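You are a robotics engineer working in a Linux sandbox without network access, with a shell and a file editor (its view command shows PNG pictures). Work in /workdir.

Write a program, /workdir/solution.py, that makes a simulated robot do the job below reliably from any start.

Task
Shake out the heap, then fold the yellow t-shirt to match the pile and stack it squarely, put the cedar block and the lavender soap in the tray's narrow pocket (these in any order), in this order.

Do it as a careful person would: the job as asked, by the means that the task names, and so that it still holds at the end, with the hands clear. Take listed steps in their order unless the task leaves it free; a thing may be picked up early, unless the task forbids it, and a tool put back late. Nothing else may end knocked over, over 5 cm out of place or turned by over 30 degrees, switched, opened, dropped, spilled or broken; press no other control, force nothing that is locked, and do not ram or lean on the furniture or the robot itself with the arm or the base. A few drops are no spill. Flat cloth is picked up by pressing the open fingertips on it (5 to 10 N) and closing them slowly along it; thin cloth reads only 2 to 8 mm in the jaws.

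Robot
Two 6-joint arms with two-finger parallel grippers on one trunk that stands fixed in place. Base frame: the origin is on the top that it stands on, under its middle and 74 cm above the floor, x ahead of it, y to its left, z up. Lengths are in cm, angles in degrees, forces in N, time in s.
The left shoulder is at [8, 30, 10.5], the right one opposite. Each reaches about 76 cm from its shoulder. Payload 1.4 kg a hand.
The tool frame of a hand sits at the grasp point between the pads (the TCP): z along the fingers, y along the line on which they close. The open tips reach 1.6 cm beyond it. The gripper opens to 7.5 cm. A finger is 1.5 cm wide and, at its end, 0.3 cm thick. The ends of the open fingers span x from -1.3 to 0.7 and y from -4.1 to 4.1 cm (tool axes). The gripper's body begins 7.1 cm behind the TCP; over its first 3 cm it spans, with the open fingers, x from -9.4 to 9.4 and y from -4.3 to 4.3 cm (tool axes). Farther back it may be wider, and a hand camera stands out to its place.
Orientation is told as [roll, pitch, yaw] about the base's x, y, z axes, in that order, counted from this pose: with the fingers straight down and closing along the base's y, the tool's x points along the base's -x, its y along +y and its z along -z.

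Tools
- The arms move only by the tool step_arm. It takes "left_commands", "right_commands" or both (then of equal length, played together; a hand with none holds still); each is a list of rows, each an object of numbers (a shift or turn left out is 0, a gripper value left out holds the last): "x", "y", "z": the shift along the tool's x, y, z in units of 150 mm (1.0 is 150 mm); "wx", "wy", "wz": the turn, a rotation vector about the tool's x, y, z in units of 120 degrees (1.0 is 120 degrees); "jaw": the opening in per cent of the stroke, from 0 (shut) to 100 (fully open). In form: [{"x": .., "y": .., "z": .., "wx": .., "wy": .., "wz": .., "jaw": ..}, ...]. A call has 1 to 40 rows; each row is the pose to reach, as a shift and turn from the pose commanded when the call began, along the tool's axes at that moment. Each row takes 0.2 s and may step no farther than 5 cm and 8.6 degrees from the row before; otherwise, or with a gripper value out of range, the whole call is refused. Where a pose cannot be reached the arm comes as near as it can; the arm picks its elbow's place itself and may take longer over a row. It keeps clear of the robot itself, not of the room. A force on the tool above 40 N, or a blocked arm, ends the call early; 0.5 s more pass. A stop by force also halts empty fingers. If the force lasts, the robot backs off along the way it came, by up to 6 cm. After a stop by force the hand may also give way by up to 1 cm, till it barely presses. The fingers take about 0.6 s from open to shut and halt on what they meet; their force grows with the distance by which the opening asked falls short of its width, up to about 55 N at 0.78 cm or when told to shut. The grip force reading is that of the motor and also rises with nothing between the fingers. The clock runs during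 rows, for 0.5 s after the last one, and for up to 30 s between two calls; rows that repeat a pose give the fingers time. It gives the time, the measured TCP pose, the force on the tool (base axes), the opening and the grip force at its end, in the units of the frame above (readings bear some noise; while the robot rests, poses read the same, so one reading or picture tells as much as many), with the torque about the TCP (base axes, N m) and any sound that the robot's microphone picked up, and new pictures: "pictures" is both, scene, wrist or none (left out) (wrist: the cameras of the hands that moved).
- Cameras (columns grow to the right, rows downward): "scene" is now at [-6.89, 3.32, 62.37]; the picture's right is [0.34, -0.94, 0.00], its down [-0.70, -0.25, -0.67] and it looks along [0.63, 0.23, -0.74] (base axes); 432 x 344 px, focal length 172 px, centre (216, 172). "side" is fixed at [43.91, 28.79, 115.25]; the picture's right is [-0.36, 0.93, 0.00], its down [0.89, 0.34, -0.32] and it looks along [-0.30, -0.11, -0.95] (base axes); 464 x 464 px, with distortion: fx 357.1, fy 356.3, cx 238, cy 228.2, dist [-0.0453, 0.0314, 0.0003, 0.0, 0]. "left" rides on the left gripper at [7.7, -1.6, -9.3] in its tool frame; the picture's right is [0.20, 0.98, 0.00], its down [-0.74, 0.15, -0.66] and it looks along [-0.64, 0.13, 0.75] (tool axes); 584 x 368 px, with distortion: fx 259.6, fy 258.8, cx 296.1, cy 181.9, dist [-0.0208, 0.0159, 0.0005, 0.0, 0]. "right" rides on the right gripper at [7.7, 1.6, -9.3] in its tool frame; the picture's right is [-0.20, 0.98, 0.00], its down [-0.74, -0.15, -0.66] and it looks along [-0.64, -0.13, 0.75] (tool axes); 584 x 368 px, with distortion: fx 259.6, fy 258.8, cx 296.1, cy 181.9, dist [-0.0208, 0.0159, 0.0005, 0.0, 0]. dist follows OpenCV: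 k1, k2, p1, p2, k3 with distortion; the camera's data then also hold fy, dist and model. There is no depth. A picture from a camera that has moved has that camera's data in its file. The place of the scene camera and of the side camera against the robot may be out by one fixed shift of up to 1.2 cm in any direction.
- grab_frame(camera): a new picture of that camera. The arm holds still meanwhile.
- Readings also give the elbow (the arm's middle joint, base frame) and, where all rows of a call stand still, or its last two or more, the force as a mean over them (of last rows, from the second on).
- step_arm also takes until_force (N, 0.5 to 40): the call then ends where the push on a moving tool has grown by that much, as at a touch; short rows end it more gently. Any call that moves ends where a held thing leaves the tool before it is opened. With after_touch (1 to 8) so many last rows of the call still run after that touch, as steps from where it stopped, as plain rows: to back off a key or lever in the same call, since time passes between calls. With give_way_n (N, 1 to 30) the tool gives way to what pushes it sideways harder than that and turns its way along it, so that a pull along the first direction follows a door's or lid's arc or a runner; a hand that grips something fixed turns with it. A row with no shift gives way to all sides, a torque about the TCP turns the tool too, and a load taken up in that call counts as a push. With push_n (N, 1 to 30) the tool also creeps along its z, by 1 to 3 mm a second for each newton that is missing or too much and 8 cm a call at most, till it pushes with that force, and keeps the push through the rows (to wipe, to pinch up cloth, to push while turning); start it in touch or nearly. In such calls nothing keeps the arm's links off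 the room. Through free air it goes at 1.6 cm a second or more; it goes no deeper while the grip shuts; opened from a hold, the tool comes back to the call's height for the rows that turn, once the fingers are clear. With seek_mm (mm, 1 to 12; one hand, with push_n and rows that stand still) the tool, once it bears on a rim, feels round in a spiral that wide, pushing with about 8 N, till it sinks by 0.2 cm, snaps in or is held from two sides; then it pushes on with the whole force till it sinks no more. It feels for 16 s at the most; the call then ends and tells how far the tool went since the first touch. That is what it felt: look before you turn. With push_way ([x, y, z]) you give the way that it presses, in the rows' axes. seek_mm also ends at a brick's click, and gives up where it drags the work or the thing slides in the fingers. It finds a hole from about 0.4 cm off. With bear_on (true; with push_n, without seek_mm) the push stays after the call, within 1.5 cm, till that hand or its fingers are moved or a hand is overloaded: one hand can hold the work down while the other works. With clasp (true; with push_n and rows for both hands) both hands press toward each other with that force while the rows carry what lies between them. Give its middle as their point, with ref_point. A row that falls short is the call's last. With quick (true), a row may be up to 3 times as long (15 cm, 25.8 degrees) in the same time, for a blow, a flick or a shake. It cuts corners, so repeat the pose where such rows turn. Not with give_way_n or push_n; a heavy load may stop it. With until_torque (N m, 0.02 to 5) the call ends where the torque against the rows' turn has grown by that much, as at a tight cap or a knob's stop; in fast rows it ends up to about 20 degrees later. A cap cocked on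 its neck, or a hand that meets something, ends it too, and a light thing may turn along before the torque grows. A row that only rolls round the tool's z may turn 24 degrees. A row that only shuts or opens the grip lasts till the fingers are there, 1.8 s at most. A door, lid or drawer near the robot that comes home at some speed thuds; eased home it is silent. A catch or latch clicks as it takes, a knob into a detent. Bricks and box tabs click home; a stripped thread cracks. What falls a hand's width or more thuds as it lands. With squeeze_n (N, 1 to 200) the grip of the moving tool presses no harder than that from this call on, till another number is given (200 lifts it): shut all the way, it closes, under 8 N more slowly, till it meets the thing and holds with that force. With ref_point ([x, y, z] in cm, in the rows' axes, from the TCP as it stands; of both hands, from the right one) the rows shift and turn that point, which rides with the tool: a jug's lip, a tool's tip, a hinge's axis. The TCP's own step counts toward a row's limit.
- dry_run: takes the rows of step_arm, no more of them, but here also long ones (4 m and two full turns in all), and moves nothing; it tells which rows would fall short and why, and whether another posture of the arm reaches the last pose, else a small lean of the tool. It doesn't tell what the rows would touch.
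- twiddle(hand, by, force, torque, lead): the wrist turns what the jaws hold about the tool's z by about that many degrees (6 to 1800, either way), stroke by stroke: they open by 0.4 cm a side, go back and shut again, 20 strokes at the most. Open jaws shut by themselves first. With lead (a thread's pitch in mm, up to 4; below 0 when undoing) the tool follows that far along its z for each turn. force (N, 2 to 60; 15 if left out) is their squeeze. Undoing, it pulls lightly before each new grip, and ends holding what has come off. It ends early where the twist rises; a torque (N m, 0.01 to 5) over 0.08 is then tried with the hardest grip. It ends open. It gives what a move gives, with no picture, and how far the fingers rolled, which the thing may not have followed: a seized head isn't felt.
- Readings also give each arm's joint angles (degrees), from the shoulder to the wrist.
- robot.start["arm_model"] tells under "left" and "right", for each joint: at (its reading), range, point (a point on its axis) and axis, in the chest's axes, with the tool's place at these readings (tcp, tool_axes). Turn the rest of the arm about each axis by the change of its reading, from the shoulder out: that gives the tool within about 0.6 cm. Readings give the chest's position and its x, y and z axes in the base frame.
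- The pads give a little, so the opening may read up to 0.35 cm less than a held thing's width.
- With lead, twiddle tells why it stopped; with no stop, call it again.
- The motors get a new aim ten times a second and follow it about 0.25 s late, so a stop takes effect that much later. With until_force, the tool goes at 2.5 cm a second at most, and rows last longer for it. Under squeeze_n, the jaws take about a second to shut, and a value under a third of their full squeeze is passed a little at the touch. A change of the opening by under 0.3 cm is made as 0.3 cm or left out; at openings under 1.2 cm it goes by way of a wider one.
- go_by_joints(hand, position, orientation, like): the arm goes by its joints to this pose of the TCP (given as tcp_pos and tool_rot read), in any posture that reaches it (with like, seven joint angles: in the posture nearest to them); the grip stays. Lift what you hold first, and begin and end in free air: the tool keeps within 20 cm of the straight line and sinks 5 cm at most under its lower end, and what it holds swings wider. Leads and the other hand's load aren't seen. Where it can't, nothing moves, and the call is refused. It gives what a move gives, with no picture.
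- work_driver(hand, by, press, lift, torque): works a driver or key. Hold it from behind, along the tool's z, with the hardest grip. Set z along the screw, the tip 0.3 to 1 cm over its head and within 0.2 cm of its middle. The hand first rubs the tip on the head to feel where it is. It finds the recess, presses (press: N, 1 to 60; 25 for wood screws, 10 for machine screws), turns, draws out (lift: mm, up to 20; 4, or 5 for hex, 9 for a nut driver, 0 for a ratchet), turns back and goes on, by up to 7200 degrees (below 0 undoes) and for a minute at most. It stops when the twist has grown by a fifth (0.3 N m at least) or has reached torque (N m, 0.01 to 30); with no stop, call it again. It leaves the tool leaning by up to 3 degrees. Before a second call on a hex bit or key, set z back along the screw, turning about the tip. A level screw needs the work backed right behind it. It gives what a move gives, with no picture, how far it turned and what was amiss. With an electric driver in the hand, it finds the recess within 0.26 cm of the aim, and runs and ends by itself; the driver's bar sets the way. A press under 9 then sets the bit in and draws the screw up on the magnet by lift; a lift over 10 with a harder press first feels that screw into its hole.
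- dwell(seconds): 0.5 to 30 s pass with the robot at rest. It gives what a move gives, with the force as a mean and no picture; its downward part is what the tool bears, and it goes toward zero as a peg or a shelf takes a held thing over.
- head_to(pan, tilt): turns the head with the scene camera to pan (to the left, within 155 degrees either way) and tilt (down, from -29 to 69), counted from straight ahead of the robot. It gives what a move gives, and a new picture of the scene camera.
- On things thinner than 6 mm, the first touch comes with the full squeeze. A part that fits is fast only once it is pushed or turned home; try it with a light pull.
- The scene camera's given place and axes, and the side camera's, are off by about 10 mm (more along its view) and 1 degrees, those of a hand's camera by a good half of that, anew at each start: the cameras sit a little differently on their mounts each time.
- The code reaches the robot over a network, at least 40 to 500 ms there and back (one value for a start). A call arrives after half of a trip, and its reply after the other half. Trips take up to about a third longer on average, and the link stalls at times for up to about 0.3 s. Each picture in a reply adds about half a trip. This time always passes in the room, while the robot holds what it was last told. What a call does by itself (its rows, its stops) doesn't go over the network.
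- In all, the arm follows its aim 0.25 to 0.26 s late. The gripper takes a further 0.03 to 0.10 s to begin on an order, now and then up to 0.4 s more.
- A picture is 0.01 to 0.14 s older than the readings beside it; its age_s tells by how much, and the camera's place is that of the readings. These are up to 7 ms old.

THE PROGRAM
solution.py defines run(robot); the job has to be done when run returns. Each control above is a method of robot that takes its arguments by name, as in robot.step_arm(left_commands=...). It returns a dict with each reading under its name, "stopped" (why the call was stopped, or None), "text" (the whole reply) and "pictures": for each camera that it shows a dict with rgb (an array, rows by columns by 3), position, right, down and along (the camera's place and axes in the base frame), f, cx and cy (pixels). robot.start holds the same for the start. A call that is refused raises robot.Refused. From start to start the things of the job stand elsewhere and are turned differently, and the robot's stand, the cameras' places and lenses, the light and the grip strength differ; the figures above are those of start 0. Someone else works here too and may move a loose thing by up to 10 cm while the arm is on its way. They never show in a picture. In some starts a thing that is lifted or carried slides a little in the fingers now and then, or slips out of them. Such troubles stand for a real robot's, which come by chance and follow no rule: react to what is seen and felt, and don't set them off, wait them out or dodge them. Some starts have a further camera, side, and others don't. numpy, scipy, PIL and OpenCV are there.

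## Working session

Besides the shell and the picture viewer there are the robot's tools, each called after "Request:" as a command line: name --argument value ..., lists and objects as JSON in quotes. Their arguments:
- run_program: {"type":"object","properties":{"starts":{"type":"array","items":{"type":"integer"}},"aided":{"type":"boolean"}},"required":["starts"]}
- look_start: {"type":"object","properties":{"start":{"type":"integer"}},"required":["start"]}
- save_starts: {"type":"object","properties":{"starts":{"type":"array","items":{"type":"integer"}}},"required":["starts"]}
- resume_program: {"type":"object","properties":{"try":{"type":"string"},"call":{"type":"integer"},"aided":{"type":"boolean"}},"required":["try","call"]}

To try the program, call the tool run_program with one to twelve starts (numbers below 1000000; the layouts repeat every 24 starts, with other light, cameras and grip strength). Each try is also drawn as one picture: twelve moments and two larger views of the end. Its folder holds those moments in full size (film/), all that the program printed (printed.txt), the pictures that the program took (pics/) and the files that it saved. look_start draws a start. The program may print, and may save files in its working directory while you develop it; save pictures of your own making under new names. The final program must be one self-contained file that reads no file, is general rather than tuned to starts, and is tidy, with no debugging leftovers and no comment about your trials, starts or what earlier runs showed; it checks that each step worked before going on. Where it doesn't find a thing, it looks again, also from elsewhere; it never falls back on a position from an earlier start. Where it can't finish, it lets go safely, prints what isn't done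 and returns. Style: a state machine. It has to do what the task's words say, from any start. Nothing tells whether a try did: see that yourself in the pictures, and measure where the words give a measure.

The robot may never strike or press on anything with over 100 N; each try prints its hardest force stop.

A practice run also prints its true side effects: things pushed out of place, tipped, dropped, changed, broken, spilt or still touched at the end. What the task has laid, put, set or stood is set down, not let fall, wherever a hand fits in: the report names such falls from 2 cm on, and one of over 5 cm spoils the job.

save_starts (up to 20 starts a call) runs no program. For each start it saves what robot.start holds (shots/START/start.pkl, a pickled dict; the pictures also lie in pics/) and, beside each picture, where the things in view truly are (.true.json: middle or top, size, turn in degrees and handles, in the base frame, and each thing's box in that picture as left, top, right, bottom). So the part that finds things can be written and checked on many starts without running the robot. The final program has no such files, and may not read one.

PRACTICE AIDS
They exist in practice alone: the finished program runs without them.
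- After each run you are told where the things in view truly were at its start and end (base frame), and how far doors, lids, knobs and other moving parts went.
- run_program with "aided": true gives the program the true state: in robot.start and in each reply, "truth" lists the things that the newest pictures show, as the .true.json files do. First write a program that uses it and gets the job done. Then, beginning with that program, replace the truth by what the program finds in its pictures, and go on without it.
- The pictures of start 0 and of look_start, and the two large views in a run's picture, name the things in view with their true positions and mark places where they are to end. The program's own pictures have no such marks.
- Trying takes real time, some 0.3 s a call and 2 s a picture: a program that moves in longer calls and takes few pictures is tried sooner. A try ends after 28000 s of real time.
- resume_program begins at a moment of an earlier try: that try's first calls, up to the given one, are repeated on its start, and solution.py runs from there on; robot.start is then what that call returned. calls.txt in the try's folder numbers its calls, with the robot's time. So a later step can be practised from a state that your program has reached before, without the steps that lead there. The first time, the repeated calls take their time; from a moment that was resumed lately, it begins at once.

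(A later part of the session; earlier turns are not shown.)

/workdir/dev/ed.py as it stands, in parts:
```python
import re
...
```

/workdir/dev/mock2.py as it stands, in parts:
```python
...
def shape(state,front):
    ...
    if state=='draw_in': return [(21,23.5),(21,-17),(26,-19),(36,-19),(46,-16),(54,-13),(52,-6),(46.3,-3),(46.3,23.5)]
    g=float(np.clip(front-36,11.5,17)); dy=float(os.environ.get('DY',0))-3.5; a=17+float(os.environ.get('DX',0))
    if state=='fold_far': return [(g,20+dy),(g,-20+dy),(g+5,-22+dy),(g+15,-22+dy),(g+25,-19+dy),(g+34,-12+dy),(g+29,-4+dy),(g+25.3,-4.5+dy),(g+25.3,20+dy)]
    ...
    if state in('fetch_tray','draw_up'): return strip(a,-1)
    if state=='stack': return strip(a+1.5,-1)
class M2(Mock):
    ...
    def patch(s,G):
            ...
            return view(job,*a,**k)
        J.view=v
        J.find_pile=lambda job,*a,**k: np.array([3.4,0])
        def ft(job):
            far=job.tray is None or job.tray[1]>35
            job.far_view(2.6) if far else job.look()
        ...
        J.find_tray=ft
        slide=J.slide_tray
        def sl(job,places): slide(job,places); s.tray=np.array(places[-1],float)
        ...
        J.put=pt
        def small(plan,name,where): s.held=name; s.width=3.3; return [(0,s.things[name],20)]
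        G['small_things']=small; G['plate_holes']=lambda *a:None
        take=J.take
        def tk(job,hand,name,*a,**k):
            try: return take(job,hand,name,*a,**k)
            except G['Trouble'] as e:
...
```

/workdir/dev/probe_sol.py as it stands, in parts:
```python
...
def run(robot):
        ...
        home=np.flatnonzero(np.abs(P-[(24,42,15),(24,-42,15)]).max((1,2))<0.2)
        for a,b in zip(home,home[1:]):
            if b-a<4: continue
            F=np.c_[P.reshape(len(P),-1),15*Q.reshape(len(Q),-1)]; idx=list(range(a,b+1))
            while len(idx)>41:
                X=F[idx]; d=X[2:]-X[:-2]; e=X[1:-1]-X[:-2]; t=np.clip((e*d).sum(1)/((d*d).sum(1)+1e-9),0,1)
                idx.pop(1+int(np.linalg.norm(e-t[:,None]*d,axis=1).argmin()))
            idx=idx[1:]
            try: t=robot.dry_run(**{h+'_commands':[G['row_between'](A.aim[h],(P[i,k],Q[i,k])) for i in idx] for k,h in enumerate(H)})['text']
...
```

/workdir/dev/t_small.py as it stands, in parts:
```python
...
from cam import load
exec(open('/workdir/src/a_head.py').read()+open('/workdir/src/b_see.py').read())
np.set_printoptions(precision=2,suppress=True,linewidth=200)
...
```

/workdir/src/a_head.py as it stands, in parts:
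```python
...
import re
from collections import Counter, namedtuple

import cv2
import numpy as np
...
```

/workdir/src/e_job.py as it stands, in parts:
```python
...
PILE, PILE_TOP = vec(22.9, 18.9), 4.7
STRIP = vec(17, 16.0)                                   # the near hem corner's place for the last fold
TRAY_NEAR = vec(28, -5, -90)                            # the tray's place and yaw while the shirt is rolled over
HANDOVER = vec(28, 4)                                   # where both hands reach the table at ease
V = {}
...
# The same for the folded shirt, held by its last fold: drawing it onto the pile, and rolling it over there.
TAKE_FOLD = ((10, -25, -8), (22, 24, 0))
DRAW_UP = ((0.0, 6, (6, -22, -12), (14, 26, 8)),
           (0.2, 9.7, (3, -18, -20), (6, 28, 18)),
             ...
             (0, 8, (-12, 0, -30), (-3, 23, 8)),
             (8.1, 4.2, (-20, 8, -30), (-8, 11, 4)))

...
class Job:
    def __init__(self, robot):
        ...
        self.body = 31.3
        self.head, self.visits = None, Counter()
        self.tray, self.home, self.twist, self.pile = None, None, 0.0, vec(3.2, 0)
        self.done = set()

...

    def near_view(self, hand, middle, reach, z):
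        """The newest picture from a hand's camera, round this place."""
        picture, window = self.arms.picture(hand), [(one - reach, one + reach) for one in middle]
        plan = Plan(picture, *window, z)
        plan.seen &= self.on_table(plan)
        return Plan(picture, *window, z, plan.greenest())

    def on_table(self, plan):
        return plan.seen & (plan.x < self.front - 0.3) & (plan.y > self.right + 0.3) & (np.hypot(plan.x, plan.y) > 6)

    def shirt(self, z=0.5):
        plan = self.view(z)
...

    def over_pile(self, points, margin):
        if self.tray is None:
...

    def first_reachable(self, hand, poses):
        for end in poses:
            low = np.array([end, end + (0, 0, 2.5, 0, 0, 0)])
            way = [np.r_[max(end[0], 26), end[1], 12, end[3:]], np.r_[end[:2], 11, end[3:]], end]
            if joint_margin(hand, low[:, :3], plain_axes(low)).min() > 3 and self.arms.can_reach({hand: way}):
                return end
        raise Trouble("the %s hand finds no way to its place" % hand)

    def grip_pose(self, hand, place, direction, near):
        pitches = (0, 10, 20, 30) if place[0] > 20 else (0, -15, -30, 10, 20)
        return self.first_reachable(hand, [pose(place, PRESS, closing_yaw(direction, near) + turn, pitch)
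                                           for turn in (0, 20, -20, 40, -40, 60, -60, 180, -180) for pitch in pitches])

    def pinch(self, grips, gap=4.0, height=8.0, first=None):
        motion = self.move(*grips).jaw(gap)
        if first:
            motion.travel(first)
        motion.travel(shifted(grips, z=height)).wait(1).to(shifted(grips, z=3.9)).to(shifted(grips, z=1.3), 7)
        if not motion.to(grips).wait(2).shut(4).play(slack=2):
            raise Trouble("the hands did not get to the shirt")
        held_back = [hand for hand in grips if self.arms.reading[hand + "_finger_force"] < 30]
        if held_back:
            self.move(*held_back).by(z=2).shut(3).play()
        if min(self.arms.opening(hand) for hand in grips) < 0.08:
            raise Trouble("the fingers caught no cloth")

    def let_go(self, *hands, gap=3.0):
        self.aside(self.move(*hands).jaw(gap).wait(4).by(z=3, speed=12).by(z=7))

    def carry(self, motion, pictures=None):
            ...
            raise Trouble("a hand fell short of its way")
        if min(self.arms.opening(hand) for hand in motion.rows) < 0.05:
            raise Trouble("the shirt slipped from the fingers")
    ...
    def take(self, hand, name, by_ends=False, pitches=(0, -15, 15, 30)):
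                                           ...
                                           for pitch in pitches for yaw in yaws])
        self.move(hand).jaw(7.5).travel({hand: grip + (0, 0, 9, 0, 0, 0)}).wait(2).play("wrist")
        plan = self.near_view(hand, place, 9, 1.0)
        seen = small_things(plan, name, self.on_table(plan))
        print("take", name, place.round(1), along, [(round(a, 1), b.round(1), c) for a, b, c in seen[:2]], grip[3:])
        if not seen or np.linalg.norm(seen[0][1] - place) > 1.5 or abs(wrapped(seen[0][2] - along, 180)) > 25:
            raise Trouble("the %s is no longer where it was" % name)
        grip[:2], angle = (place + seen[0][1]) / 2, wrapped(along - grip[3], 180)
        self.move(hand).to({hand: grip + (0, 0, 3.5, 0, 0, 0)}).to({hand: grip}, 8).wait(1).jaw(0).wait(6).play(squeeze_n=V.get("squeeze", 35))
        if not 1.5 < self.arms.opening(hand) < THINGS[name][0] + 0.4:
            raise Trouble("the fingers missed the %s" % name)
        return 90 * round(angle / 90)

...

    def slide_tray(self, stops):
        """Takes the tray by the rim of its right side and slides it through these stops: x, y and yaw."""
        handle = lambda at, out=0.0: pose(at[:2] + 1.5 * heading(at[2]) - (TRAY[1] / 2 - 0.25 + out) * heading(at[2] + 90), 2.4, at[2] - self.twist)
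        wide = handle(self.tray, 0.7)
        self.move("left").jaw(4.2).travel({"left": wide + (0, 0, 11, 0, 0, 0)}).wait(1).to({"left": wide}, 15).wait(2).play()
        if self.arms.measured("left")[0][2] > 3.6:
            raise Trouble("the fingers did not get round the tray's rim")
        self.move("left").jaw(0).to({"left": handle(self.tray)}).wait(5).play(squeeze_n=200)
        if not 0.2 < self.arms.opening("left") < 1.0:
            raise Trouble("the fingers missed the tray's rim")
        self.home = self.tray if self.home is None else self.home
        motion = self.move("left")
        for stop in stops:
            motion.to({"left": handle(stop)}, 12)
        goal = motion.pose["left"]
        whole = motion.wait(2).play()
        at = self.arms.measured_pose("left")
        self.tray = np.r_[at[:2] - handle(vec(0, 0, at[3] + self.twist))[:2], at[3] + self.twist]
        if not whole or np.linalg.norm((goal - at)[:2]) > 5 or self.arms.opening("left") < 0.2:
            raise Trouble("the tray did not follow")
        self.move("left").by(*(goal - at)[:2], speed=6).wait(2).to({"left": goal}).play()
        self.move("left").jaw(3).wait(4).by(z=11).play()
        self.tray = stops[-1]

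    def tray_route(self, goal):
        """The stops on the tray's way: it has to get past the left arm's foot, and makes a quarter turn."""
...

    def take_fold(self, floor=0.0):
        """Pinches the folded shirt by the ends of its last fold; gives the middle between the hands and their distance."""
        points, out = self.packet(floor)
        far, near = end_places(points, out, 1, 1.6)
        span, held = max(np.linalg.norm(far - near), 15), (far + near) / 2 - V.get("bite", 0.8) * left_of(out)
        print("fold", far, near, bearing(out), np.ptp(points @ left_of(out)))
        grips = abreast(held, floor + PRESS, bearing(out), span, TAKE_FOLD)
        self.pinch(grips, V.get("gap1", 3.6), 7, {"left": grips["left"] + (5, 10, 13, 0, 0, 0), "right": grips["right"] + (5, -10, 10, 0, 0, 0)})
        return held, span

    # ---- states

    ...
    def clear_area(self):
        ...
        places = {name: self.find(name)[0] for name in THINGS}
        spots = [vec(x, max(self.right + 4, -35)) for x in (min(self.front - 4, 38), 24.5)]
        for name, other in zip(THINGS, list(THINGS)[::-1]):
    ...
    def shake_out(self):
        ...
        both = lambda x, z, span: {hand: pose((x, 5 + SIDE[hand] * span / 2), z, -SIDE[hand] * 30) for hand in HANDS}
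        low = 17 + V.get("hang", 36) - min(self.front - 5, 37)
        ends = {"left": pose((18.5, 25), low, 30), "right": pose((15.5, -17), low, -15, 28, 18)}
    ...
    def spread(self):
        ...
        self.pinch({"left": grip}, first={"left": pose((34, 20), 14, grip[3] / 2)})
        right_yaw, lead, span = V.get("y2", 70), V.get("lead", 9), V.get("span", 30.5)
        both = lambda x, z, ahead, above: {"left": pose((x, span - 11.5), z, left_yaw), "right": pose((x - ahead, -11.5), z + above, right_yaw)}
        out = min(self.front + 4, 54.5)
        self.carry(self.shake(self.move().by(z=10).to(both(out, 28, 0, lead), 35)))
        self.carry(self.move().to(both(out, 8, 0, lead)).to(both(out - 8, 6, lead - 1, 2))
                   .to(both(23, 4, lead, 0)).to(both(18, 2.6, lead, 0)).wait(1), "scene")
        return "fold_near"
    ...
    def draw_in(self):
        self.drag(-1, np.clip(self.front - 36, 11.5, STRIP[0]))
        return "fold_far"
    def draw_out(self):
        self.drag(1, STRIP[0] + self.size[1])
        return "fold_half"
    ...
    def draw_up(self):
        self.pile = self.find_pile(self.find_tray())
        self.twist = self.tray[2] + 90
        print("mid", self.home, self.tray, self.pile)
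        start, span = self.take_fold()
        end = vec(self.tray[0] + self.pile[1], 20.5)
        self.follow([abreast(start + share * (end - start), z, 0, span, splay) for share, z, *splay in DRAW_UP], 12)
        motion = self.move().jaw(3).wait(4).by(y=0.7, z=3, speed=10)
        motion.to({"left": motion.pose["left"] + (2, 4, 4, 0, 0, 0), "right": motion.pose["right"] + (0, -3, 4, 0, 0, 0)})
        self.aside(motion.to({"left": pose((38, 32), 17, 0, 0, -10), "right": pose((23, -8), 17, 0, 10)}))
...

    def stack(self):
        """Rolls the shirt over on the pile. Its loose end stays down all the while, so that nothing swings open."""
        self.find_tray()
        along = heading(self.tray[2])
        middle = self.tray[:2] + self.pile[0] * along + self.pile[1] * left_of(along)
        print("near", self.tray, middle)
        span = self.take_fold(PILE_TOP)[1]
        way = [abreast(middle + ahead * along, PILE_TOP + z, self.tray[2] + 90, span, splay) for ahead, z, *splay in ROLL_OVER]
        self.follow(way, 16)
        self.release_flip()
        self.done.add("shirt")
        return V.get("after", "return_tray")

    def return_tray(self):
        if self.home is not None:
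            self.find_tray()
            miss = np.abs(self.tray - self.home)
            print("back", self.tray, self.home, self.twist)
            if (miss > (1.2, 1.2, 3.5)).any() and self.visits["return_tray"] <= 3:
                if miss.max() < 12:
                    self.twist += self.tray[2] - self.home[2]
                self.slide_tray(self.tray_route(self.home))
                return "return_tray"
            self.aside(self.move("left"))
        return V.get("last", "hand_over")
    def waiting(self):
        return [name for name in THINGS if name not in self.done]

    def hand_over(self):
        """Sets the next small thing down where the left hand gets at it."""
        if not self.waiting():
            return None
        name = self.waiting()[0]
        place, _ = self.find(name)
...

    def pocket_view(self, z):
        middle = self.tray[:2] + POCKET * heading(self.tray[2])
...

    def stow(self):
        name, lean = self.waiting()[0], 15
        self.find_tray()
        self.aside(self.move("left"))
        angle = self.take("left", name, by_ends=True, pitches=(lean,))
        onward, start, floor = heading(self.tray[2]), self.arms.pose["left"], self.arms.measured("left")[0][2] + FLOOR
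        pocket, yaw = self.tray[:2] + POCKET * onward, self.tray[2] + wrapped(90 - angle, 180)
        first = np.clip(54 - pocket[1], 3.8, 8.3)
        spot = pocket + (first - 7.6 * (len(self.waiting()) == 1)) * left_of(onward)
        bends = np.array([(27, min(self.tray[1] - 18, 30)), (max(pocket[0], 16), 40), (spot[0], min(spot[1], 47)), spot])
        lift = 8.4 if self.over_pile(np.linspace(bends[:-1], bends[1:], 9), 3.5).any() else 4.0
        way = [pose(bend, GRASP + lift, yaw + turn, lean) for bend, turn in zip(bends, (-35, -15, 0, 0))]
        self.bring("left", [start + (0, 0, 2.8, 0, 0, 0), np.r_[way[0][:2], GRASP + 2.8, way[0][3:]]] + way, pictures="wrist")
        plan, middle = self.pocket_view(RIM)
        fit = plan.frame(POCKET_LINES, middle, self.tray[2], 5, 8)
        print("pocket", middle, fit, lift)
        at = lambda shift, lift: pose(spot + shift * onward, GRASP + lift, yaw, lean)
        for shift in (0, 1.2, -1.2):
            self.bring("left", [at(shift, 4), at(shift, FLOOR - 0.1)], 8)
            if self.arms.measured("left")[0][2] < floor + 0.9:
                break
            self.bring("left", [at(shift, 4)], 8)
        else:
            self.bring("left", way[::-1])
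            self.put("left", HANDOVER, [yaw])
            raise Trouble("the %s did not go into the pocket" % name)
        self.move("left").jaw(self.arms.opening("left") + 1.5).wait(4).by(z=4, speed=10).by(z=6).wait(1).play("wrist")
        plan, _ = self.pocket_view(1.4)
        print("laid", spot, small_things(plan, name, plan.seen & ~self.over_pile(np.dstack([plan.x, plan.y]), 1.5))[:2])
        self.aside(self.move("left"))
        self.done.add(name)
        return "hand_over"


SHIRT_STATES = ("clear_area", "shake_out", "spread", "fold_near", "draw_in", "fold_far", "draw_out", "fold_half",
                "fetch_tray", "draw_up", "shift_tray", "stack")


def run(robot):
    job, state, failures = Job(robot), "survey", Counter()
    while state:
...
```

```bash
cd /workdir/dev
python3 - <<'E'
from ed import Ed
e=Ed()
e.rep("STRIP = vec(17, 16.0) ","STRIP = vec(18, 16.0) ")
e.rep("TRAY_NEAR = vec(28, -5, -90)   ","TRAY_NEAR = vec(28, -5, -94)   ")
e.rep("TAKE_FOLD = ((10, -25, -8), (22, 24, 0))","TAKE_FOLD = ((10, -25, -8), (24, 23, -11))")
e.rep("DRAW_UP = ((0.0, 6, (6, -22, -12), (14, 26, 8)),","DRAW_UP = ((0.0, 6, (6, -22, -12), (16, 26, 2)),")
e.rep("(8.1, 4.2, (-20","(9.1, 4.2, (-20")
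e.rep("self.head, self.visits = None, Counter()\n        self.tray, self.home, self.twist, self.pile = None, None, 0.0, vec(3.2, 0)",
      "self.head, self.visits, self.tries = None, Counter(), 0\n        self.tray, self.home, self.pile = None, None, vec(3.2, 0)")
e.method("on_table",'''
    def on_table(self, plan):
        return plan.seen & (plan.x < self.front - 0.3) & (plan.y > self.right + 0.3) & (np.hypot(plan.x, plan.y) > 6)
''')
e.method("near_view",'''
    def near_view(self, hand, middle, reach, z):
        """The newest picture from a hand's camera, round this place."""
        picture, window = self.arms.picture(hand), [(one - reach, one + reach) for one in middle]
        plan = Plan(picture, *window, z)
        plan.seen &= self.on_table(plan)
        return Plan(picture, *window, z, plan.greenest())
''')
e.method("first_reachable",'''
    def first_reachable(self, hand, poses):
        for end in poses:
            low = np.array([end, end + (0, 0, 2.5, 0, 0, 0)])
            spare = end + np.r_[unit(SHOULDER[hand][:2] - end[:2]), 0, 0, 0, 0]
            way = [np.r_[max(end[0], 26), end[1], 12, end[3:]], np.r_[end[:2], 11, end[3:]], end, spare]
            if joint_margin(hand, low[:, :3], plain_axes(low)).min() > 3 and self.arms.can_reach({hand: way}):
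                return end
        raise Trouble("the %s hand finds no way to its place" % hand)
''')
e.method("grip_pose",'''
    def grip_pose(self, hand, place, direction, near):
        """A pose to pinch cloth with the fingers closing as nearly along this direction, and as upright, as can be."""
        pitches = (0, 10, 20, 30) if place[0] > 20 else (0, -12, 10, 20)
        changes = sorted(product((0, -20, 20, -40, 40, -60, 60, 180, -180), pitches), key=lambda c: abs(c[0]) + abs(c[1]) * (1 + 2 * (c[1] < 0)))
        return self.first_reachable(hand, [pose(place, PRESS, closing_yaw(direction, near) + turn, pitch) for turn, pitch in changes])

    def holds(self, hand, least=0.08):
        return self.arms.opening(hand) > max(least, 0.3 * (self.arms.reading[hand + "_finger_force"] < 10))
''')
e.method("pinch",'''
    def pinch(self, grips, gap=4.0, height=8.0, first=None):
        """Presses the open fingertips on the cloth and closes them; harder with each try."""
        motion, grips = self.move(*grips).jaw(gap), shifted(grips, z=-0.3 * min(self.tries, 2))
        if first:
            motion.travel(first)
        motion.travel(shifted(grips, z=height)).wait(1).to(shifted(grips, z=4.2)).to(shifted(grips, z=1.3), 6)
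        if not motion.to(grips, 6).wait(2).shut(5).play(slack=2):
            raise Trouble("the hands did not get to the shirt")
        held_back = [hand for hand in grips if self.arms.reading[hand + "_finger_force"] < 30]
        if held_back:
            self.move(*held_back).by(z=2).shut(3).play()
        if not all(self.holds(hand) for hand in grips):
            raise Trouble("the fingers caught no cloth")
''')
e.rep("if min(self.arms.opening(hand) for hand in motion.rows) < 0.05:","if not all(self.holds(hand, 0.05) for hand in motion.rows):")
e.rep('''        self.move(hand).jaw(7.5).travel({hand: grip + (0, 0, 9, 0, 0, 0)}).wait(2).play("wrist")
        plan = self.near_view(hand, place, 9, 1.0)
        seen = small_things(plan, name, self.on_table(plan))
        print("take", name, place.round(1), along, [(round(a, 1), b.round(1), c) for a, b, c in seen[:2]], grip[3:])
        if not seen or np.linalg.norm(seen[0][1] - place) > 1.5 or abs(wrapped(seen[0][2] - along, 180)) > 25:
            raise Trouble("the %s is no longer where it was" % name)
        grip[:2], angle = (place + seen[0][1]) / 2, wrapped(along - grip[3], 180)
        self.move(hand).to({hand: grip + (0, 0, 3.5, 0, 0, 0)}).to({hand: grip}, 8).wait(1).jaw(0).wait(6).play(squeeze_n=V.get("squeeze", 35))
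        if not 1.5 < self.arms.opening(hand) < THINGS[name][0] + 0.4:
            raise Trouble("the fingers missed the %s" % name)
        return 90 * round(angle / 90)''','''        print("take", name, place.round(1), along, grip[3:])
        motion = self.move(hand).jaw(7.5).travel({hand: grip + (0, 0, 9, 0, 0, 0)}).wait(1).to({hand: grip + (0, 0, 4, 0, 0, 0)})
        whole = motion.to({hand: grip}, 8).wait(1).jaw(0).wait(6).play(squeeze_n=35)
        if not whole or not 1.5 < self.arms.opening(hand) < THINGS[name][0] + 0.4:
            raise Trouble("the fingers missed the %s" % name)
        return 90 * round(wrapped(along - grip[3], 180) / 90)''')
e.method("slide_tray",'''
    def slide_tray(self, stops):
        """Takes the tray by the rim of its right side and slides it through these stops: x, y and yaw."""
        handle = lambda at, out=0.0: pose(at[:2] + HANDLE * heading(at[2]) - (TRAY[1] / 2 - 0.25 + out) * heading(at[2] + 90), 2.4, at[2])
        wide = handle(self.tray, 0.7)
        self.move("left").jaw(4.2).travel({"left": wide + (0, 0, 11, 0, 0, 0)}).wait(1).to({"left": wide}, 15).wait(2).play()
        if self.arms.measured("left")[0][2] > 3.6:
            raise Trouble("the fingers did not get round the tray's rim")
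        self.move("left").jaw(0).to({"left": handle(self.tray)}).wait(5).play(squeeze_n=200)
        if not 0.2 < self.arms.opening("left") < 1.0:
            raise Trouble("the fingers missed the tray's rim")
        self.home = self.tray if self.home is None else self.home
        motion = self.move("left")
        for stop in stops:
            motion.to({"left": handle(stop)}, 12)
        goal = motion.pose["left"]
        motion.wait(2).play(slack=3)
        at = self.arms.measured_pose("left")
        self.tray = np.r_[at[:2] - handle(vec(0, 0, at[3]))[:2], at[3]]
        if np.linalg.norm((goal - at)[:2]) > 5 or self.arms.opening("left") < 0.2:
            raise Trouble("the tray did not follow")
        self.move("left").by(*(goal - at)[:2], speed=6).wait(2).to({"left": goal}).play(slack=3)
        self.move("left").jaw(3).wait(4).by(z=11).play(slack=3)
        self.tray = stops[-1]
''')
e.rep("HANDOVER = vec(28, 4) ","HANDLE = 7.5                                            # where along the tray its rim is taken\nHANDOVER = vec(28, 4) ")
e.method("take_fold",'''
    def take_fold(self, floor=0.0):
        """Pinches the folded shirt by the ends of its last fold; gives the middle between the hands, their direction and distance."""
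        points, out = self.packet(floor)
        far, near = end_places(points, out, 1, 1.7 + 0.4 * self.tries)
        span, held = max(np.linalg.norm(far - near), 15), (far + near) / 2 - V.get("bite", 0.7) * left_of(out)
        print("fold", far, near, bearing(out), np.ptp(points @ left_of(out)))
        grips = abreast(held, (floor + PRESS) - 0.3 * (floor > 0), bearing(out), span, V.get("take", TAKE_FOLD))
        self.pinch(grips, V.get("gap1", 3.6), 7, {"left": grips["left"] + (5, 10, 13, 0, 0, 0), "right": grips["right"] + (5, -10, 10, 0, 0, 0)})
        return held, bearing(out), span
''')
e.rep("min(self.front - 4, 38), 24.5)]","min(self.front - 4.5, 38), 24.5)]")
e.rep('low = 17 + V.get("hang", 36) - min(self.front - 5, 37)','low = np.interp(self.front, (36.5, 39.5, 44.5, 49.5), (28, 26, 21, 16))')
e.rep('''        right_yaw, lead, span = V.get("y2", 70), V.get("lead", 9), V.get("span", 30.5)
        both = lambda x, z, ahead, above: {"left": pose((x, span - 11.5), z, left_yaw), "right": pose((x - ahead, -11.5), z + above, right_yaw)}
        out = min(self.front + 4, 54.5)
''','''        lead, span = V.get("lead", 9), V.get("span", 30.5)
        both = lambda x, z, ahead, above: {"left": pose((x, span - 11.5), z, left_yaw),
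                                           "right": pose((x - ahead, -11.5), z + above, np.interp(x - ahead, (3, 9), (25, 70)))}
        out, near = self.front + 4, np.clip(self.front - 26, 12, 18)
''')
e.rep(".to(both(23, 4, lead, 0)).to(both(18, 2.6, lead, 0)).wait(1)",".to(both(near + 6, 4, lead, 0)).to(both(near, 2.6, lead, 0)).wait(1)")
e.rep("self.drag(-1, np.clip(self.front - 36, 11.5, STRIP[0]))","self.drag(-1, np.clip(self.front - 36, 11.5, 17))")
e.rep("self.drag(1, STRIP[0] + self.size[1])","self.drag(1, min(STRIP[0] + self.size[1], self.front - 1))")
e.rep('''        self.twist = self.tray[2] + 90
        print("mid", self.home, self.tray, self.pile)
        start, span = self.take_fold()
        end = vec(self.tray[0] + self.pile[1], 20.5)
        self.follow([abreast(start + share * (end - start), z, 0, span, splay) for share, z, *splay in DRAW_UP], 12)
''','''        print("mid", self.home, self.tray, self.pile)
        start, direction, span = self.take_fold()
        along, turn = heading(self.tray[2]), self.tray[2] + 90 - direction
        end = self.pile_middle() + (self.pile_middle()[1] - 20.5) * along
        self.follow([abreast(start + share * (end - start), z, direction + share * turn, span, splay) for share, z, *splay in DRAW_UP], 12)
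''')
e.rep('''    def over_pile(self, points, margin):''','''    def pile_middle(self):
        return self.tray[:2] + self.pile[0] * heading(self.tray[2]) + self.pile[1] * heading(self.tray[2] + 90)

    def over_pile(self, points, margin):''')
e.method("stack",'''
    def stack(self):
        """Rolls the shirt over on the pile. Its loose end stays down all the while, so that nothing swings open."""
        self.find_tray()
        along, middle = heading(self.tray[2]), self.pile_middle()
        print("near", self.tray, middle)
        span = self.take_fold(PILE_TOP)[2]
        way = [abreast(middle + ahead * along, PILE_TOP + z, self.tray[2] + 90, span, splay) for ahead, z, *splay in V.get("roll", ROLL_OVER)]
        self.follow(way, 16)
        self.release_flip()
        return "square_up"

    def square_up(self):
        self.find_tray()
        plan, mask = self.shirt(PILE_TOP + 0.9)
        along, across = ((plan.points(mask) - self.pile_middle()) @ heading(self.tray[2] + turn) for turn in (0, 90))
        ends = lambda values: np.quantile(values, (0.003, 0.997)).round(1)
        print("square", ends(along), ends(across), [ends(across[np.abs(along - at) < 1.5]) for at in (-7, 0, 7)],
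              [ends(along[np.abs(across - at) < 1]) for at in (-6, 0, 6)])
        self.done.add("shirt")
        return V.get("after", "return_tray")
''')
e.method("return_tray",'''
    def return_tray(self):
        if self.home is not None:
            self.find_tray()
            print("back", self.tray, self.home)
            if (np.abs(self.tray - self.home) > (2.5, 2.5, 8)).any() and self.visits["return_tray"] <= 3:
                self.slide_tray(self.tray_route(self.home))
                return "return_tray"
            self.aside(self.move("left"))
        return V.get("last", "hand_over")
''')
e.rep('return [name for name in THINGS if name not in self.done]','return [name for name in THINGS if name not in self.done | self.given_up]')
e.rep('self.done = set()','self.done, self.given_up = set(), set()')
e.rep('''        if not self.waiting():
            return None
''','''        if not self.waiting():
            return "finish"
''')
i=e.s.index("    def pocket_view"); j=e.s.index("SHIRT_STATES = ")
e.s=e.s[:i]+'''    def stow(self):
        name, lean = self.waiting()[0], 15
        self.find_tray()
        self.aside(self.move("left"))
        angle = self.take("left", name, by_ends=True, pitches=(lean,))
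        onward, start, floor = heading(self.tray[2]), self.arms.pose["left"], self.arms.measured("left")[0][2] + FLOOR
        pocket, yaw = self.tray[:2] + POCKET * onward, self.tray[2] + wrapped(90 - angle, 180)
        first = np.clip(54 - pocket[1], 3.8, 8.3)
        spot = pocket - 0.4 * onward + (first - 7.6 * bool(self.done & set(THINGS))) * left_of(onward)
        bends = np.array([(27, min(self.tray[1] - 18, 30)), (max(pocket[0], 16), 40), (spot[0], min(spot[1], 47)), spot])
        lift = 9.4 if self.over_pile(np.linspace(bends[:-1], bends[1:], 9), 3.5).any() else 5.2
        way = [pose(bend, GRASP + lift, yaw + turn, lean) for bend, turn in zip(bends, (-35, -15, 0, 0))]
        self.bring("left", [start + (0, 0, 2.8, 0, 0, 0), np.r_[way[0][:2], GRASP + 2.8, way[0][3:]]] + way)
        at = lambda shift, lift: pose(spot + shift * onward, GRASP + lift, yaw, lean)
        for shift in (0, 1.2, -1.2):
            self.bring("left", [at(shift, 4.5), at(shift, FLOOR - 0.1)], 8)
            if self.arms.measured("left")[0][2] < floor + 0.9:
                break
            self.bring("left", [at(shift, 5.2)], 8)
        else:
            self.bring("left", way[::-1])
            self.put("left", HANDOVER, [yaw])
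            raise Trouble("the %s did not go into the pocket" % name)
        self.move("left").jaw(self.arms.opening("left") + 1.5).wait(4).by(z=4, speed=10).by(z=6).wait(1).play("wrist")
        plan = self.near_view("left", pocket, 18, 1.4)
        seen = small_things(plan, name, plan.seen & ~self.over_pile(np.dstack([plan.x, plan.y]), 1.5))
        print("laid", spot, seen[:2])
        self.aside(self.move("left"))
        if not any(misfit < 3 and np.linalg.norm(place - spot) < 3.5 for misfit, place, _ in seen):
            raise Trouble("the %s does not show in the pocket" % name)
        self.done.add(name)
        return "hand_over"

    def finish(self):
        """Takes a last look at the tray, with the hands clear of it."""
        self.find_tray()


'''+e.s[j:]
e.rep('"fetch_tray", "draw_up", "shift_tray", "stack")','"fetch_tray", "draw_up", "shift_tray", "stack", "square_up")')
e.func("run",'''
def run(robot):
    job, state, failures = Job(robot), "survey", Counter()
    while state:
        step = (state, job.waiting()[0] if state in ("hand_over", "stow") and job.waiting() else None)
        job.visits[state] += 1
        job.tries = failures[step]
        try:
            state = getattr(job, state)()
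        except (Trouble, robot.Refused) as trouble:
            print("%s: %s" % (state, trouble))
            failures[step] += 1
            keeps_hold = state == "spread" and failures[step] < 3 and job.holds("right") and job.arms.pose["right"][0] < 18 and job.arms.pose["right"][1] < -15
            try:
                job.recover(["left"] if keeps_hold else HANDS)
            except (Trouble, robot.Refused):
                break
            if step[1]:
                job.given_up |= {step[1]} if failures[step] >= 4 else set()
                state = "hand_over"
            elif failures[step] >= 4 or state in ("spread", "fold_near") and not keeps_hold:
                state = "return_tray" if state in SHIRT_STATES else "hand_over" if state == "return_tray" else None
    for name in ("shirt", *THINGS):
        if name not in job.done:
            print("Not done: the %s is not in its place." % name)
''')
e.save()
h=Ed('/workdir/src/a_head.py'); h.rep("from collections import Counter, namedtuple\n","from collections import Counter, namedtuple\nfrom itertools import product\n"); h.save()
m=Ed('/workdir/dev/mock2.py')
m.rep("        J.view=v\n","        J.view=v\n        if os.environ.get('FRONT'):\n            cal=G['calibrate']; G['calibrate']=lambda d:(lambda r:(r[0],r[1],float(os.environ['FRONT']),r[3]))(cal(d))\n")
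m.rep("if state=='stack':","if state in('stack','square_up'):")
m.rep("a=17+float","a=min(18,front-19.9)+float")
m.rep("def small(plan,name,where): s.held=name; s.width=3.3; return [(0,s.things[name],20)]","def small(plan,name,where): return [(0,sys._getframe(1).f_locals['spot'],20)]")
m.rep("            try: return take(","            s.held=name\n            try: return take(")
m.save()
E
cd ..; for f in 52 36.9 56; do echo FRONT $f; FRONT=$f REC=/tmp/rec_$f.pkl python3 dev/mock2.py 0 2>&1 | tail -5; grep -B1 "gap\|Trace\|Error\|: the\|Not done" /tmp/mock_start0/log.txt | cut -c1-150 | head -30; done
```

```text
FRONT 52
EXC IndexError('index -1 is out of bounds for axis 0 with size 0')
mock time 204.0
take soap [ 20. -22.] 20 [20.  0.  0.]
   gap 44.4 row 10 own -0.9 row 8 of 16
[23] step clear_area/take t=40.5 real=1 | r [20.0,-22.0,1.8] [0,0,20] F[0,1,0] o0.5 g50
   gap 44.4 row 0 own -0.4 row 1 of 9
--
[43] step draw_in/drag/pinch t=90.4 real=2 | l [22.9,22.5,0.6] [0,0,0] F[1,0,0] o0.5 g50 | r [23.1,-16.7,0.6] [0,0,0] F[0,1,0] o0.5 g50
   gap 25.0 row 4 own -1.6 row 4 of 6
[44] step draw_in/drag/carry t=92.3 real=2 | l [18.0,14.7,2.5] [0,0,0] F[1,0,0] o0.5 g50 | r [18.0,-24.5,2.5] [0,0,0] F[0,1,0] o0.5 g50
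   gap 25.0 row 7 own -1.6 row 1 of 13
--
   shirt [[[35.7,15.4,0.1],[28.5,14.5,0.1],[22.8,24.7,0.1],[33.3,7.2,0.1]],'neck',[19.4,17.1,0.5],'open',0.2,'top',11.1]
Traceback (most recent call last):
--
                                  ~~~^^^^^^^^^
IndexError: index -1 is out of bounds for axis 0 with size 0
FRONT 36.9
EXC IndexError('index -1 is out of bounds for axis 0 with size 0')
mock time 200.2
take soap [ 20. -22.] 20 [20.  0.  0.]
   gap 44.4 row 10 own -0.9 row 8 of 16
[23] step clear_area/take t=40.3 real=1 | r [20.0,-22.0,1.8] [0,0,20] F[0,1,0] o0.5 g50
   gap 44.4 row 0 own -0.4 row 1 of 9
--
[43] step draw_in/drag/pinch t=88.6 real=1 | l [22.9,22.5,0.6] [0,0,0] F[1,0,0] o0.5 g50 | r [23.0,-16.7,0.6] [0,0,0] F[0,1,0] o0.5 g50
   gap 23.6 row 5 own -1.3 row 5 of 7
[44] step draw_in/drag/carry t=90.7 real=1 | l [13.5,14.7,2.5] [0,0,0] F[1,0,0] o0.5 g50 | r [13.4,-24.5,2.5] [0,0,0] F[0,1,0] o0.5 g50
   gap 23.5 row 7 own -1.3 row 1 of 13
--
   shirt [[[35.7,15.4,0.1],[28.5,14.5,0.1],[22.8,24.7,0.1],[33.3,7.2,0.1]],'neck',[19.4,17.1,0.5],'open',0.2,'top',11.1]
Traceback (most recent call last):
--
                                  ~~~^^^^^^^^^
IndexError: index -1 is out of bounds for axis 0 with size 0
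FRONT 56
EXC IndexError('index -1 is out of bounds for axis 0 with size 0')
mock time 204.0
take soap [ 20. -22.] 20 [20.  0.  0.]
   gap 44.4 row 10 own -0.9 row 8 of 16
[23] step clear_area/take t=40.5 real=1 | r [20.0,-22.0,1.8] [0,0,20] F[0,1,0] o0.5 g50
   gap 44.4 row 0 own -0.4 row 1 of 9
--
[43] step draw_in/drag/pinch t=90.8 real=2 | l [22.9,22.5,0.6] [0,0,0] F[1,0,0] o0.5 g50 | r [23.0,-16.7,0.6] [0,0,0] F[0,1,0] o0.5 g50
   gap 25.3 row 3 own -1.2 row 3 of 5
[44] step draw_in/drag/carry t=92.5 real=2 | l [19.0,14.7,2.5] [0,0,0] F[1,0,0] o0.5 g50 | r [19.0,-24.5,2.5] [0,0,0] F[0,1,0] o0.5 g50
   gap 25.2 row 7 own -1.2 row 1 of 13
--
   shirt [[[35.7,15.4,0.1],[28.5,14.5,0.1],[22.8,24.7,0.1],[33.3,7.2,0.1]],'neck',[19.4,17.1,0.5],'open',0.2,'top',11.1]
Traceback (most recent call last):
--
                                  ~~~^^^^^^^^^
IndexError: index -1 is out of bounds for axis 0 with size 0
```

```bash
cd /workdir; python3 - <<'E'
import sys; sys.path.insert(0,'dev')
from ed import Ed
e=Ed(); e.rep("ends = lambda values: np.quantile(values, (0.003, 0.997)).round(1)","ends = lambda values: np.quantile(values, (0.003, 0.997)).round(1) if len(values) else None"); e.save()
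E
rm -f out/rec/*; i=0; for f in 36.9 56 44; do s=$(echo 2 17 12 | cut -d' ' -f$((i+1))); i=$((i+1)); echo FRONT $f; FRONT=$f REC=/workdir/out/rec/f$f.pkl python3 dev/mock2.py $s 2>&1 | tail -5; grep -A1 "gap \|Trace\|Error\|: the\|Not done" /tmp/mock_start$s/log.txt | grep -v "^--" | cut -c1-70 | paste - - | head -30; done; cp dev/probe_sol.py solution.py
```

```text
FRONT 36.9
mock time 292.1
   gap 44.4 row 10 own -0.9 row 8 of 16	[23] step clear_area/take t=40.3 real=1 | r [20.0,-22.0,1.8] [0,0,20] 
   gap 44.4 row 0 own -0.4 row 1 of 9	[25] step clear_area/put/bring t=42.8 real=1 | r [24.5,-35.0,1.8] [0,0
   gap 23.6 row 5 own -1.3 row 5 of 7	[44] step draw_in/drag/carry t=90.7 real=2 | l [13.5,14.7,2.5] [0,0,0]
   gap 23.5 row 7 own -1.3 row 1 of 13	[45] step draw_in/drag/let_go/aside t=94.0 real=2 | l [24.0,42.0,14.9]
FRONT 56
mock time 293.3
   gap 44.4 row 10 own -0.9 row 8 of 16	[23] step clear_area/take t=40.5 real=1 | r [20.0,-22.0,1.8] [0,0,20] 
   gap 44.4 row 0 own -0.4 row 1 of 9	[25] step clear_area/put/bring t=43.0 real=1 | r [24.5,-35.0,1.8] [0,0
   gap 25.3 row 3 own -1.2 row 3 of 5	[44] step draw_in/drag/carry t=92.5 real=2 | l [19.0,14.7,2.5] [0,0,0]
   gap 25.2 row 7 own -1.2 row 1 of 13	[45] step draw_in/drag/let_go/aside t=95.8 real=2 | l [24.0,42.0,14.9]
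FRONT 44
mock time 286.0
   gap 44.4 row 10 own -0.9 row 8 of 16	[23] step clear_area/take t=40.5 real=1 | r [20.0,-22.0,1.8] [0,0,20] 
   gap 44.4 row 0 own -0.4 row 1 of 9	[25] step clear_area/put/bring t=43.0 real=1 | r [24.5,-35.0,1.8] [0,0
   gap 23.6 row 5 own -1.3 row 5 of 7	[44] step draw_in/drag/carry t=91.5 real=2 | l [13.5,14.7,2.5] [0,0,0]
   gap 23.5 row 7 own -1.3 row 1 of 13	[45] step draw_in/drag/let_go/aside t=94.8 real=2 | l [24.0,42.0,14.9]
```

Request:
run_program --starts '[0,24,48]' --aided true

```text
start 0: the program ran to its end; ended at 10 s after 24 calls; force stops 0; side effects: none; picture: runs/036_start0/film.png
truly, at the start (base frame, cm): yellow t-shirt middle [27.8, 14.9, 3.2], its own corners (two of the hem, then the upper outer ends) [[35.7, 15.4, 0.1], [28.5, 14.5, 0.1], [22.8, 24.7, 0.1], [33.3, 7.2, 0.1]], the middle of its top edge [19.4, 17.1, 0.5], 20% lying open; cedar block middle [36.3, -16.6, 1.0], turned 81.0 degrees; tray's narrow pocket top [16.3, 63.0, 0.4], turned 90.0 degrees; lavender soap middle [28.9, -13.7, 1.0], turned 62.0 degrees; folded t-shirt middle [33.9, 63.2, 3.6], turned 91.0 degrees; folded t-shirt middle [33.1, 63.1, 1.5], turned 89.0 degrees; drawer tray middle [30.5, 63.0, 1.3], turned 90.0 degrees
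truly, at the end (base frame, cm): yellow t-shirt middle [27.8, 14.9, 3.2], its own corners (two of the hem, then the upper outer ends) [[35.7, 15.4, 0.1], [28.5, 14.5, 0.1], [22.8, 24.7, 0.1], [33.3, 7.2, 0.1]], the middle of its top edge [19.4, 17.1, 0.5], 20% lying open; cedar block middle [36.3, -16.6, 1.0], turned 81.0 degrees; tray's narrow pocket top [16.3, 63.0, 0.4], turned 90.0 degrees; lavender soap middle [28.9, -13.7, 1.0], turned 62.0 degrees; folded t-shirt middle [33.9, 63.2, 3.6], turned 91.0 degrees; drawer tray middle [30.5, 63.0, 1.3], turned 90.0 degrees; folded t-shirt middle [33.1, 63.1, 1.5], turned 89.0 degrees

start 24: the program ran to its end; ended at 15 s after 24 calls; force stops 0; side effects: none; picture: runs/036_start24/film.png
truly, at the start (base frame, cm): yellow t-shirt middle [27.8, 14.9, 3.2], its own corners (two of the hem, then the upper outer ends) [[35.7, 15.4, 0.1], [28.5, 14.5, 0.1], [22.8, 24.7, 0.1], [33.3, 7.2, 0.1]], the middle of its top edge [19.4, 17.1, 0.5], 20% lying open; cedar block middle [36.3, -16.6, 1.0], turned 81.0 degrees; tray's narrow pocket top [16.3, 63.0, 0.4], turned 90.0 degrees; lavender soap middle [28.9, -13.7, 1.0], turned 62.0 degrees; folded t-shirt middle [33.9, 63.2, 3.6], turned 91.0 degrees; folded t-shirt middle [33.1, 63.1, 1.5], turned 89.0 degrees; drawer tray middle [30.5, 63.0, 1.3], turned 90.0 degrees
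truly, at the end (base frame, cm): yellow t-shirt middle [27.8, 14.9, 3.2], its own corners (two of the hem, then the upper outer ends) [[35.7, 15.4, 0.1], [28.5, 14.5, 0.1], [22.8, 24.7, 0.1], [33.3, 7.2, 0.1]], the middle of its top edge [19.4, 17.1, 0.5], 20% lying open; cedar block middle [36.3, -16.6, 1.0], turned 81.0 degrees; tray's narrow pocket top [16.3, 63.0, 0.4], turned 90.0 degrees; lavender soap middle [28.9, -13.7, 1.0], turned 62.0 degrees; folded t-shirt middle [33.9, 63.2, 3.6], turned 91.0 degrees; drawer tray middle [30.5, 63.0, 1.3], turned 90.0 degrees; folded t-shirt middle [33.1, 63.1, 1.5], turned 89.0 degrees

start 48: the program ran to its end; ended at 16 s after 24 calls; force stops 0; side effects: none; picture: runs/036_start48/film.png
truly, at the start (base frame, cm): yellow t-shirt middle [27.8, 14.9, 3.2], its own corners (two of the hem, then the upper outer ends) [[35.7, 15.4, 0.1], [28.5, 14.5, 0.1], [22.8, 24.7, 0.1], [33.3, 7.2, 0.1]], the middle of its top edge [19.4, 17.1, 0.5], 20% lying open; cedar block middle [36.3, -16.6, 1.0], turned 81.0 degrees; tray's narrow pocket top [16.3, 63.0, 0.4], turned 90.0 degrees; lavender soap middle [28.9, -13.7, 1.0], turned 62.0 degrees; folded t-shirt middle [33.9, 63.2, 3.6], turned 91.0 degrees; folded t-shirt middle [33.1, 63.1, 1.5], turned 89.0 degrees; drawer tray middle [30.5, 63.0, 1.3], turned 90.0 degrees
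truly, at the end (base frame, cm): yellow t-shirt middle [27.8, 14.9, 3.2], its own corners (two of the hem, then the upper outer ends) [[35.7, 15.4, 0.1], [28.5, 14.5, 0.1], [22.8, 24.7, 0.1], [33.3, 7.2, 0.1]], the middle of its top edge [19.4, 17.1, 0.5], 20% lying open; cedar block middle [36.3, -16.6, 1.0], turned 81.0 degrees; tray's narrow pocket top [16.3, 63.0, 0.4], turned 90.0 degrees; lavender soap middle [28.9, -13.7, 1.0], turned 62.0 degrees; folded t-shirt middle [33.9, 63.2, 3.6], turned 91.0 degrees; drawer tray middle [30.5, 63.0, 1.3], turned 90.0 degrees; folded t-shirt middle [33.1, 63.1, 1.5], turned 89.0 degrees
```

```bash
cd /workdir/runs; cat 036_start*/log.txt | grep -v "^\[" | cut -c1-260
```

```text
/rec/f36.9.pkl shake_out/pinch refused row 33 goes too far
/rec/f36.9.pkl stow/bring [ 6.9 44.2  7. ] [-4. 15.  0.] left : row 26, 27, 28 (row 26:  the robot's body; short by 4.5 cm and 4.0 degrees; another posture of the arm reaches the last pose)
/rec/f36.9.pkl stow/bring [ 7.  44.2  7. ] [-4. 15. -0.] left : row 26, 27, 28 (row 26:  the robot's body; short by 4.3 cm and 4.0 degrees; another posture of the arm reaches the last pose)
done
ut/rec/f44.pkl shake_out/pinch refused row 33 goes too far
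done
ut/rec/f56.pkl shake_out/pinch refused row 31 goes too far
done
```

```bash
cd /workdir; python3 - <<'E'
import sys; sys.path.insert(0,'dev')
from ed import Ed
e=Ed(); e.rep("""        bends = np.array([(27, min(self.tray[1] - 18, 30)), (max(pocket[0], 16), 40), (spot[0], min(spot[1], 47)), spot])
""","""        bends = np.array([(27, min(self.tray[1] - 18, 30)), (max(pocket[0], 16), 40), (max(spot[0], 10), min(spot[1], 48)),
                          (spot[0], min(spot[1], 52)), spot])
"""); e.rep("zip(bends, (-35, -15, 0, 0))","zip(bends, (-35, -15, 0, 0, 0))"); e.save()
p=Ed('dev/probe_sol.py')
p.rep("        for a,b in zip(home,home[1:]):\n            if b-a<4: continue\n","""        segs=[]
        for a,b in zip(home,home[1:]):
            run=np.r_[0,np.cumsum(np.linalg.norm(np.diff(P[a:b+1],axis=0),axis=2).max(1))]; n=int(run[-1]//230)+1
            cuts=a+np.searchsorted(run,np.linspace(0,run[-1],n+1)); cuts[-1]=b; segs+=[(max(c-1,a),d) for c,d in zip(cuts,cuts[1:])]
        for a,b in segs:
            if b-a<4: continue
"""); p.save()
E
rm -f out/rec/*; i=0; for f in 36.9 56 44; do s=$(echo 2 17 16 | cut -d' ' -f$((i+1))); i=$((i+1)); echo FRONT $f; FRONT=$f REC=/workdir/out/rec/f$f.pkl python3 dev/mock2.py $s dev/stub_main.py 2>&1 | tail -5; done; cp dev/probe_sol.py solution.py
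```

```text
FRONT 36.9
    m=M2(i);runpy.run_path(sys.argv[2] if len(sys.argv)>2 else '/workdir/solution.py')['run'](m);print('mock time',m.st['time_s'])
            ~~~~~~~~~~~~~~^^^^^^^^^^^^^^^^^^^^^^^^^^^^^^^^^^^^^^^^^^^^^^^^^^^^^^^^^^^^
  File "<frozen runpy>", line 293, in run_path
  File "<frozen runpy>", line 261, in _get_code_from_file
FileNotFoundError: [Errno 2] No such file or directory: '/tmp/mock_start2/dev/stub_main.py'
FRONT 56
    m=M2(i);runpy.run_path(sys.argv[2] if len(sys.argv)>2 else '/workdir/solution.py')['run'](m);print('mock time',m.st['time_s'])
            ~~~~~~~~~~~~~~^^^^^^^^^^^^^^^^^^^^^^^^^^^^^^^^^^^^^^^^^^^^^^^^^^^^^^^^^^^^
  File "<frozen runpy>", line 293, in run_path
  File "<frozen runpy>", line 261, in _get_code_from_file
FileNotFoundError: [Errno 2] No such file or directory: '/tmp/mock_start17/dev/stub_main.py'
FRONT 44
    m=M2(i);runpy.run_path(sys.argv[2] if len(sys.argv)>2 else '/workdir/solution.py')['run'](m);print('mock time',m.st['time_s'])
            ~~~~~~~~~~~~~~^^^^^^^^^^^^^^^^^^^^^^^^^^^^^^^^^^^^^^^^^^^^^^^^^^^^^^^^^^^^
  File "<frozen runpy>", line 293, in run_path
  File "<frozen runpy>", line 261, in _get_code_from_file
FileNotFoundError: [Errno 2] No such file or directory: '/tmp/mock_start16/dev/stub_main.py'
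```

```bash
cd /workdir; i=0; for f in 36.9 56 44; do s=$(echo 2 17 16 | cut -d' ' -f$((i+1))); i=$((i+1)); echo FRONT $f; FRONT=$f REC=/workdir/out/rec/f$f.pkl python3 dev/mock2.py $s /workdir/dev/stub_main.py 2>&1 | tail -5; done; ls out/rec
```

```text
FRONT 36.9
mock time 293.7
FRONT 56
mock time 293.7
FRONT 44
mock time 293.1
f36.9.pkl
f44.pkl
f56.pkl
```

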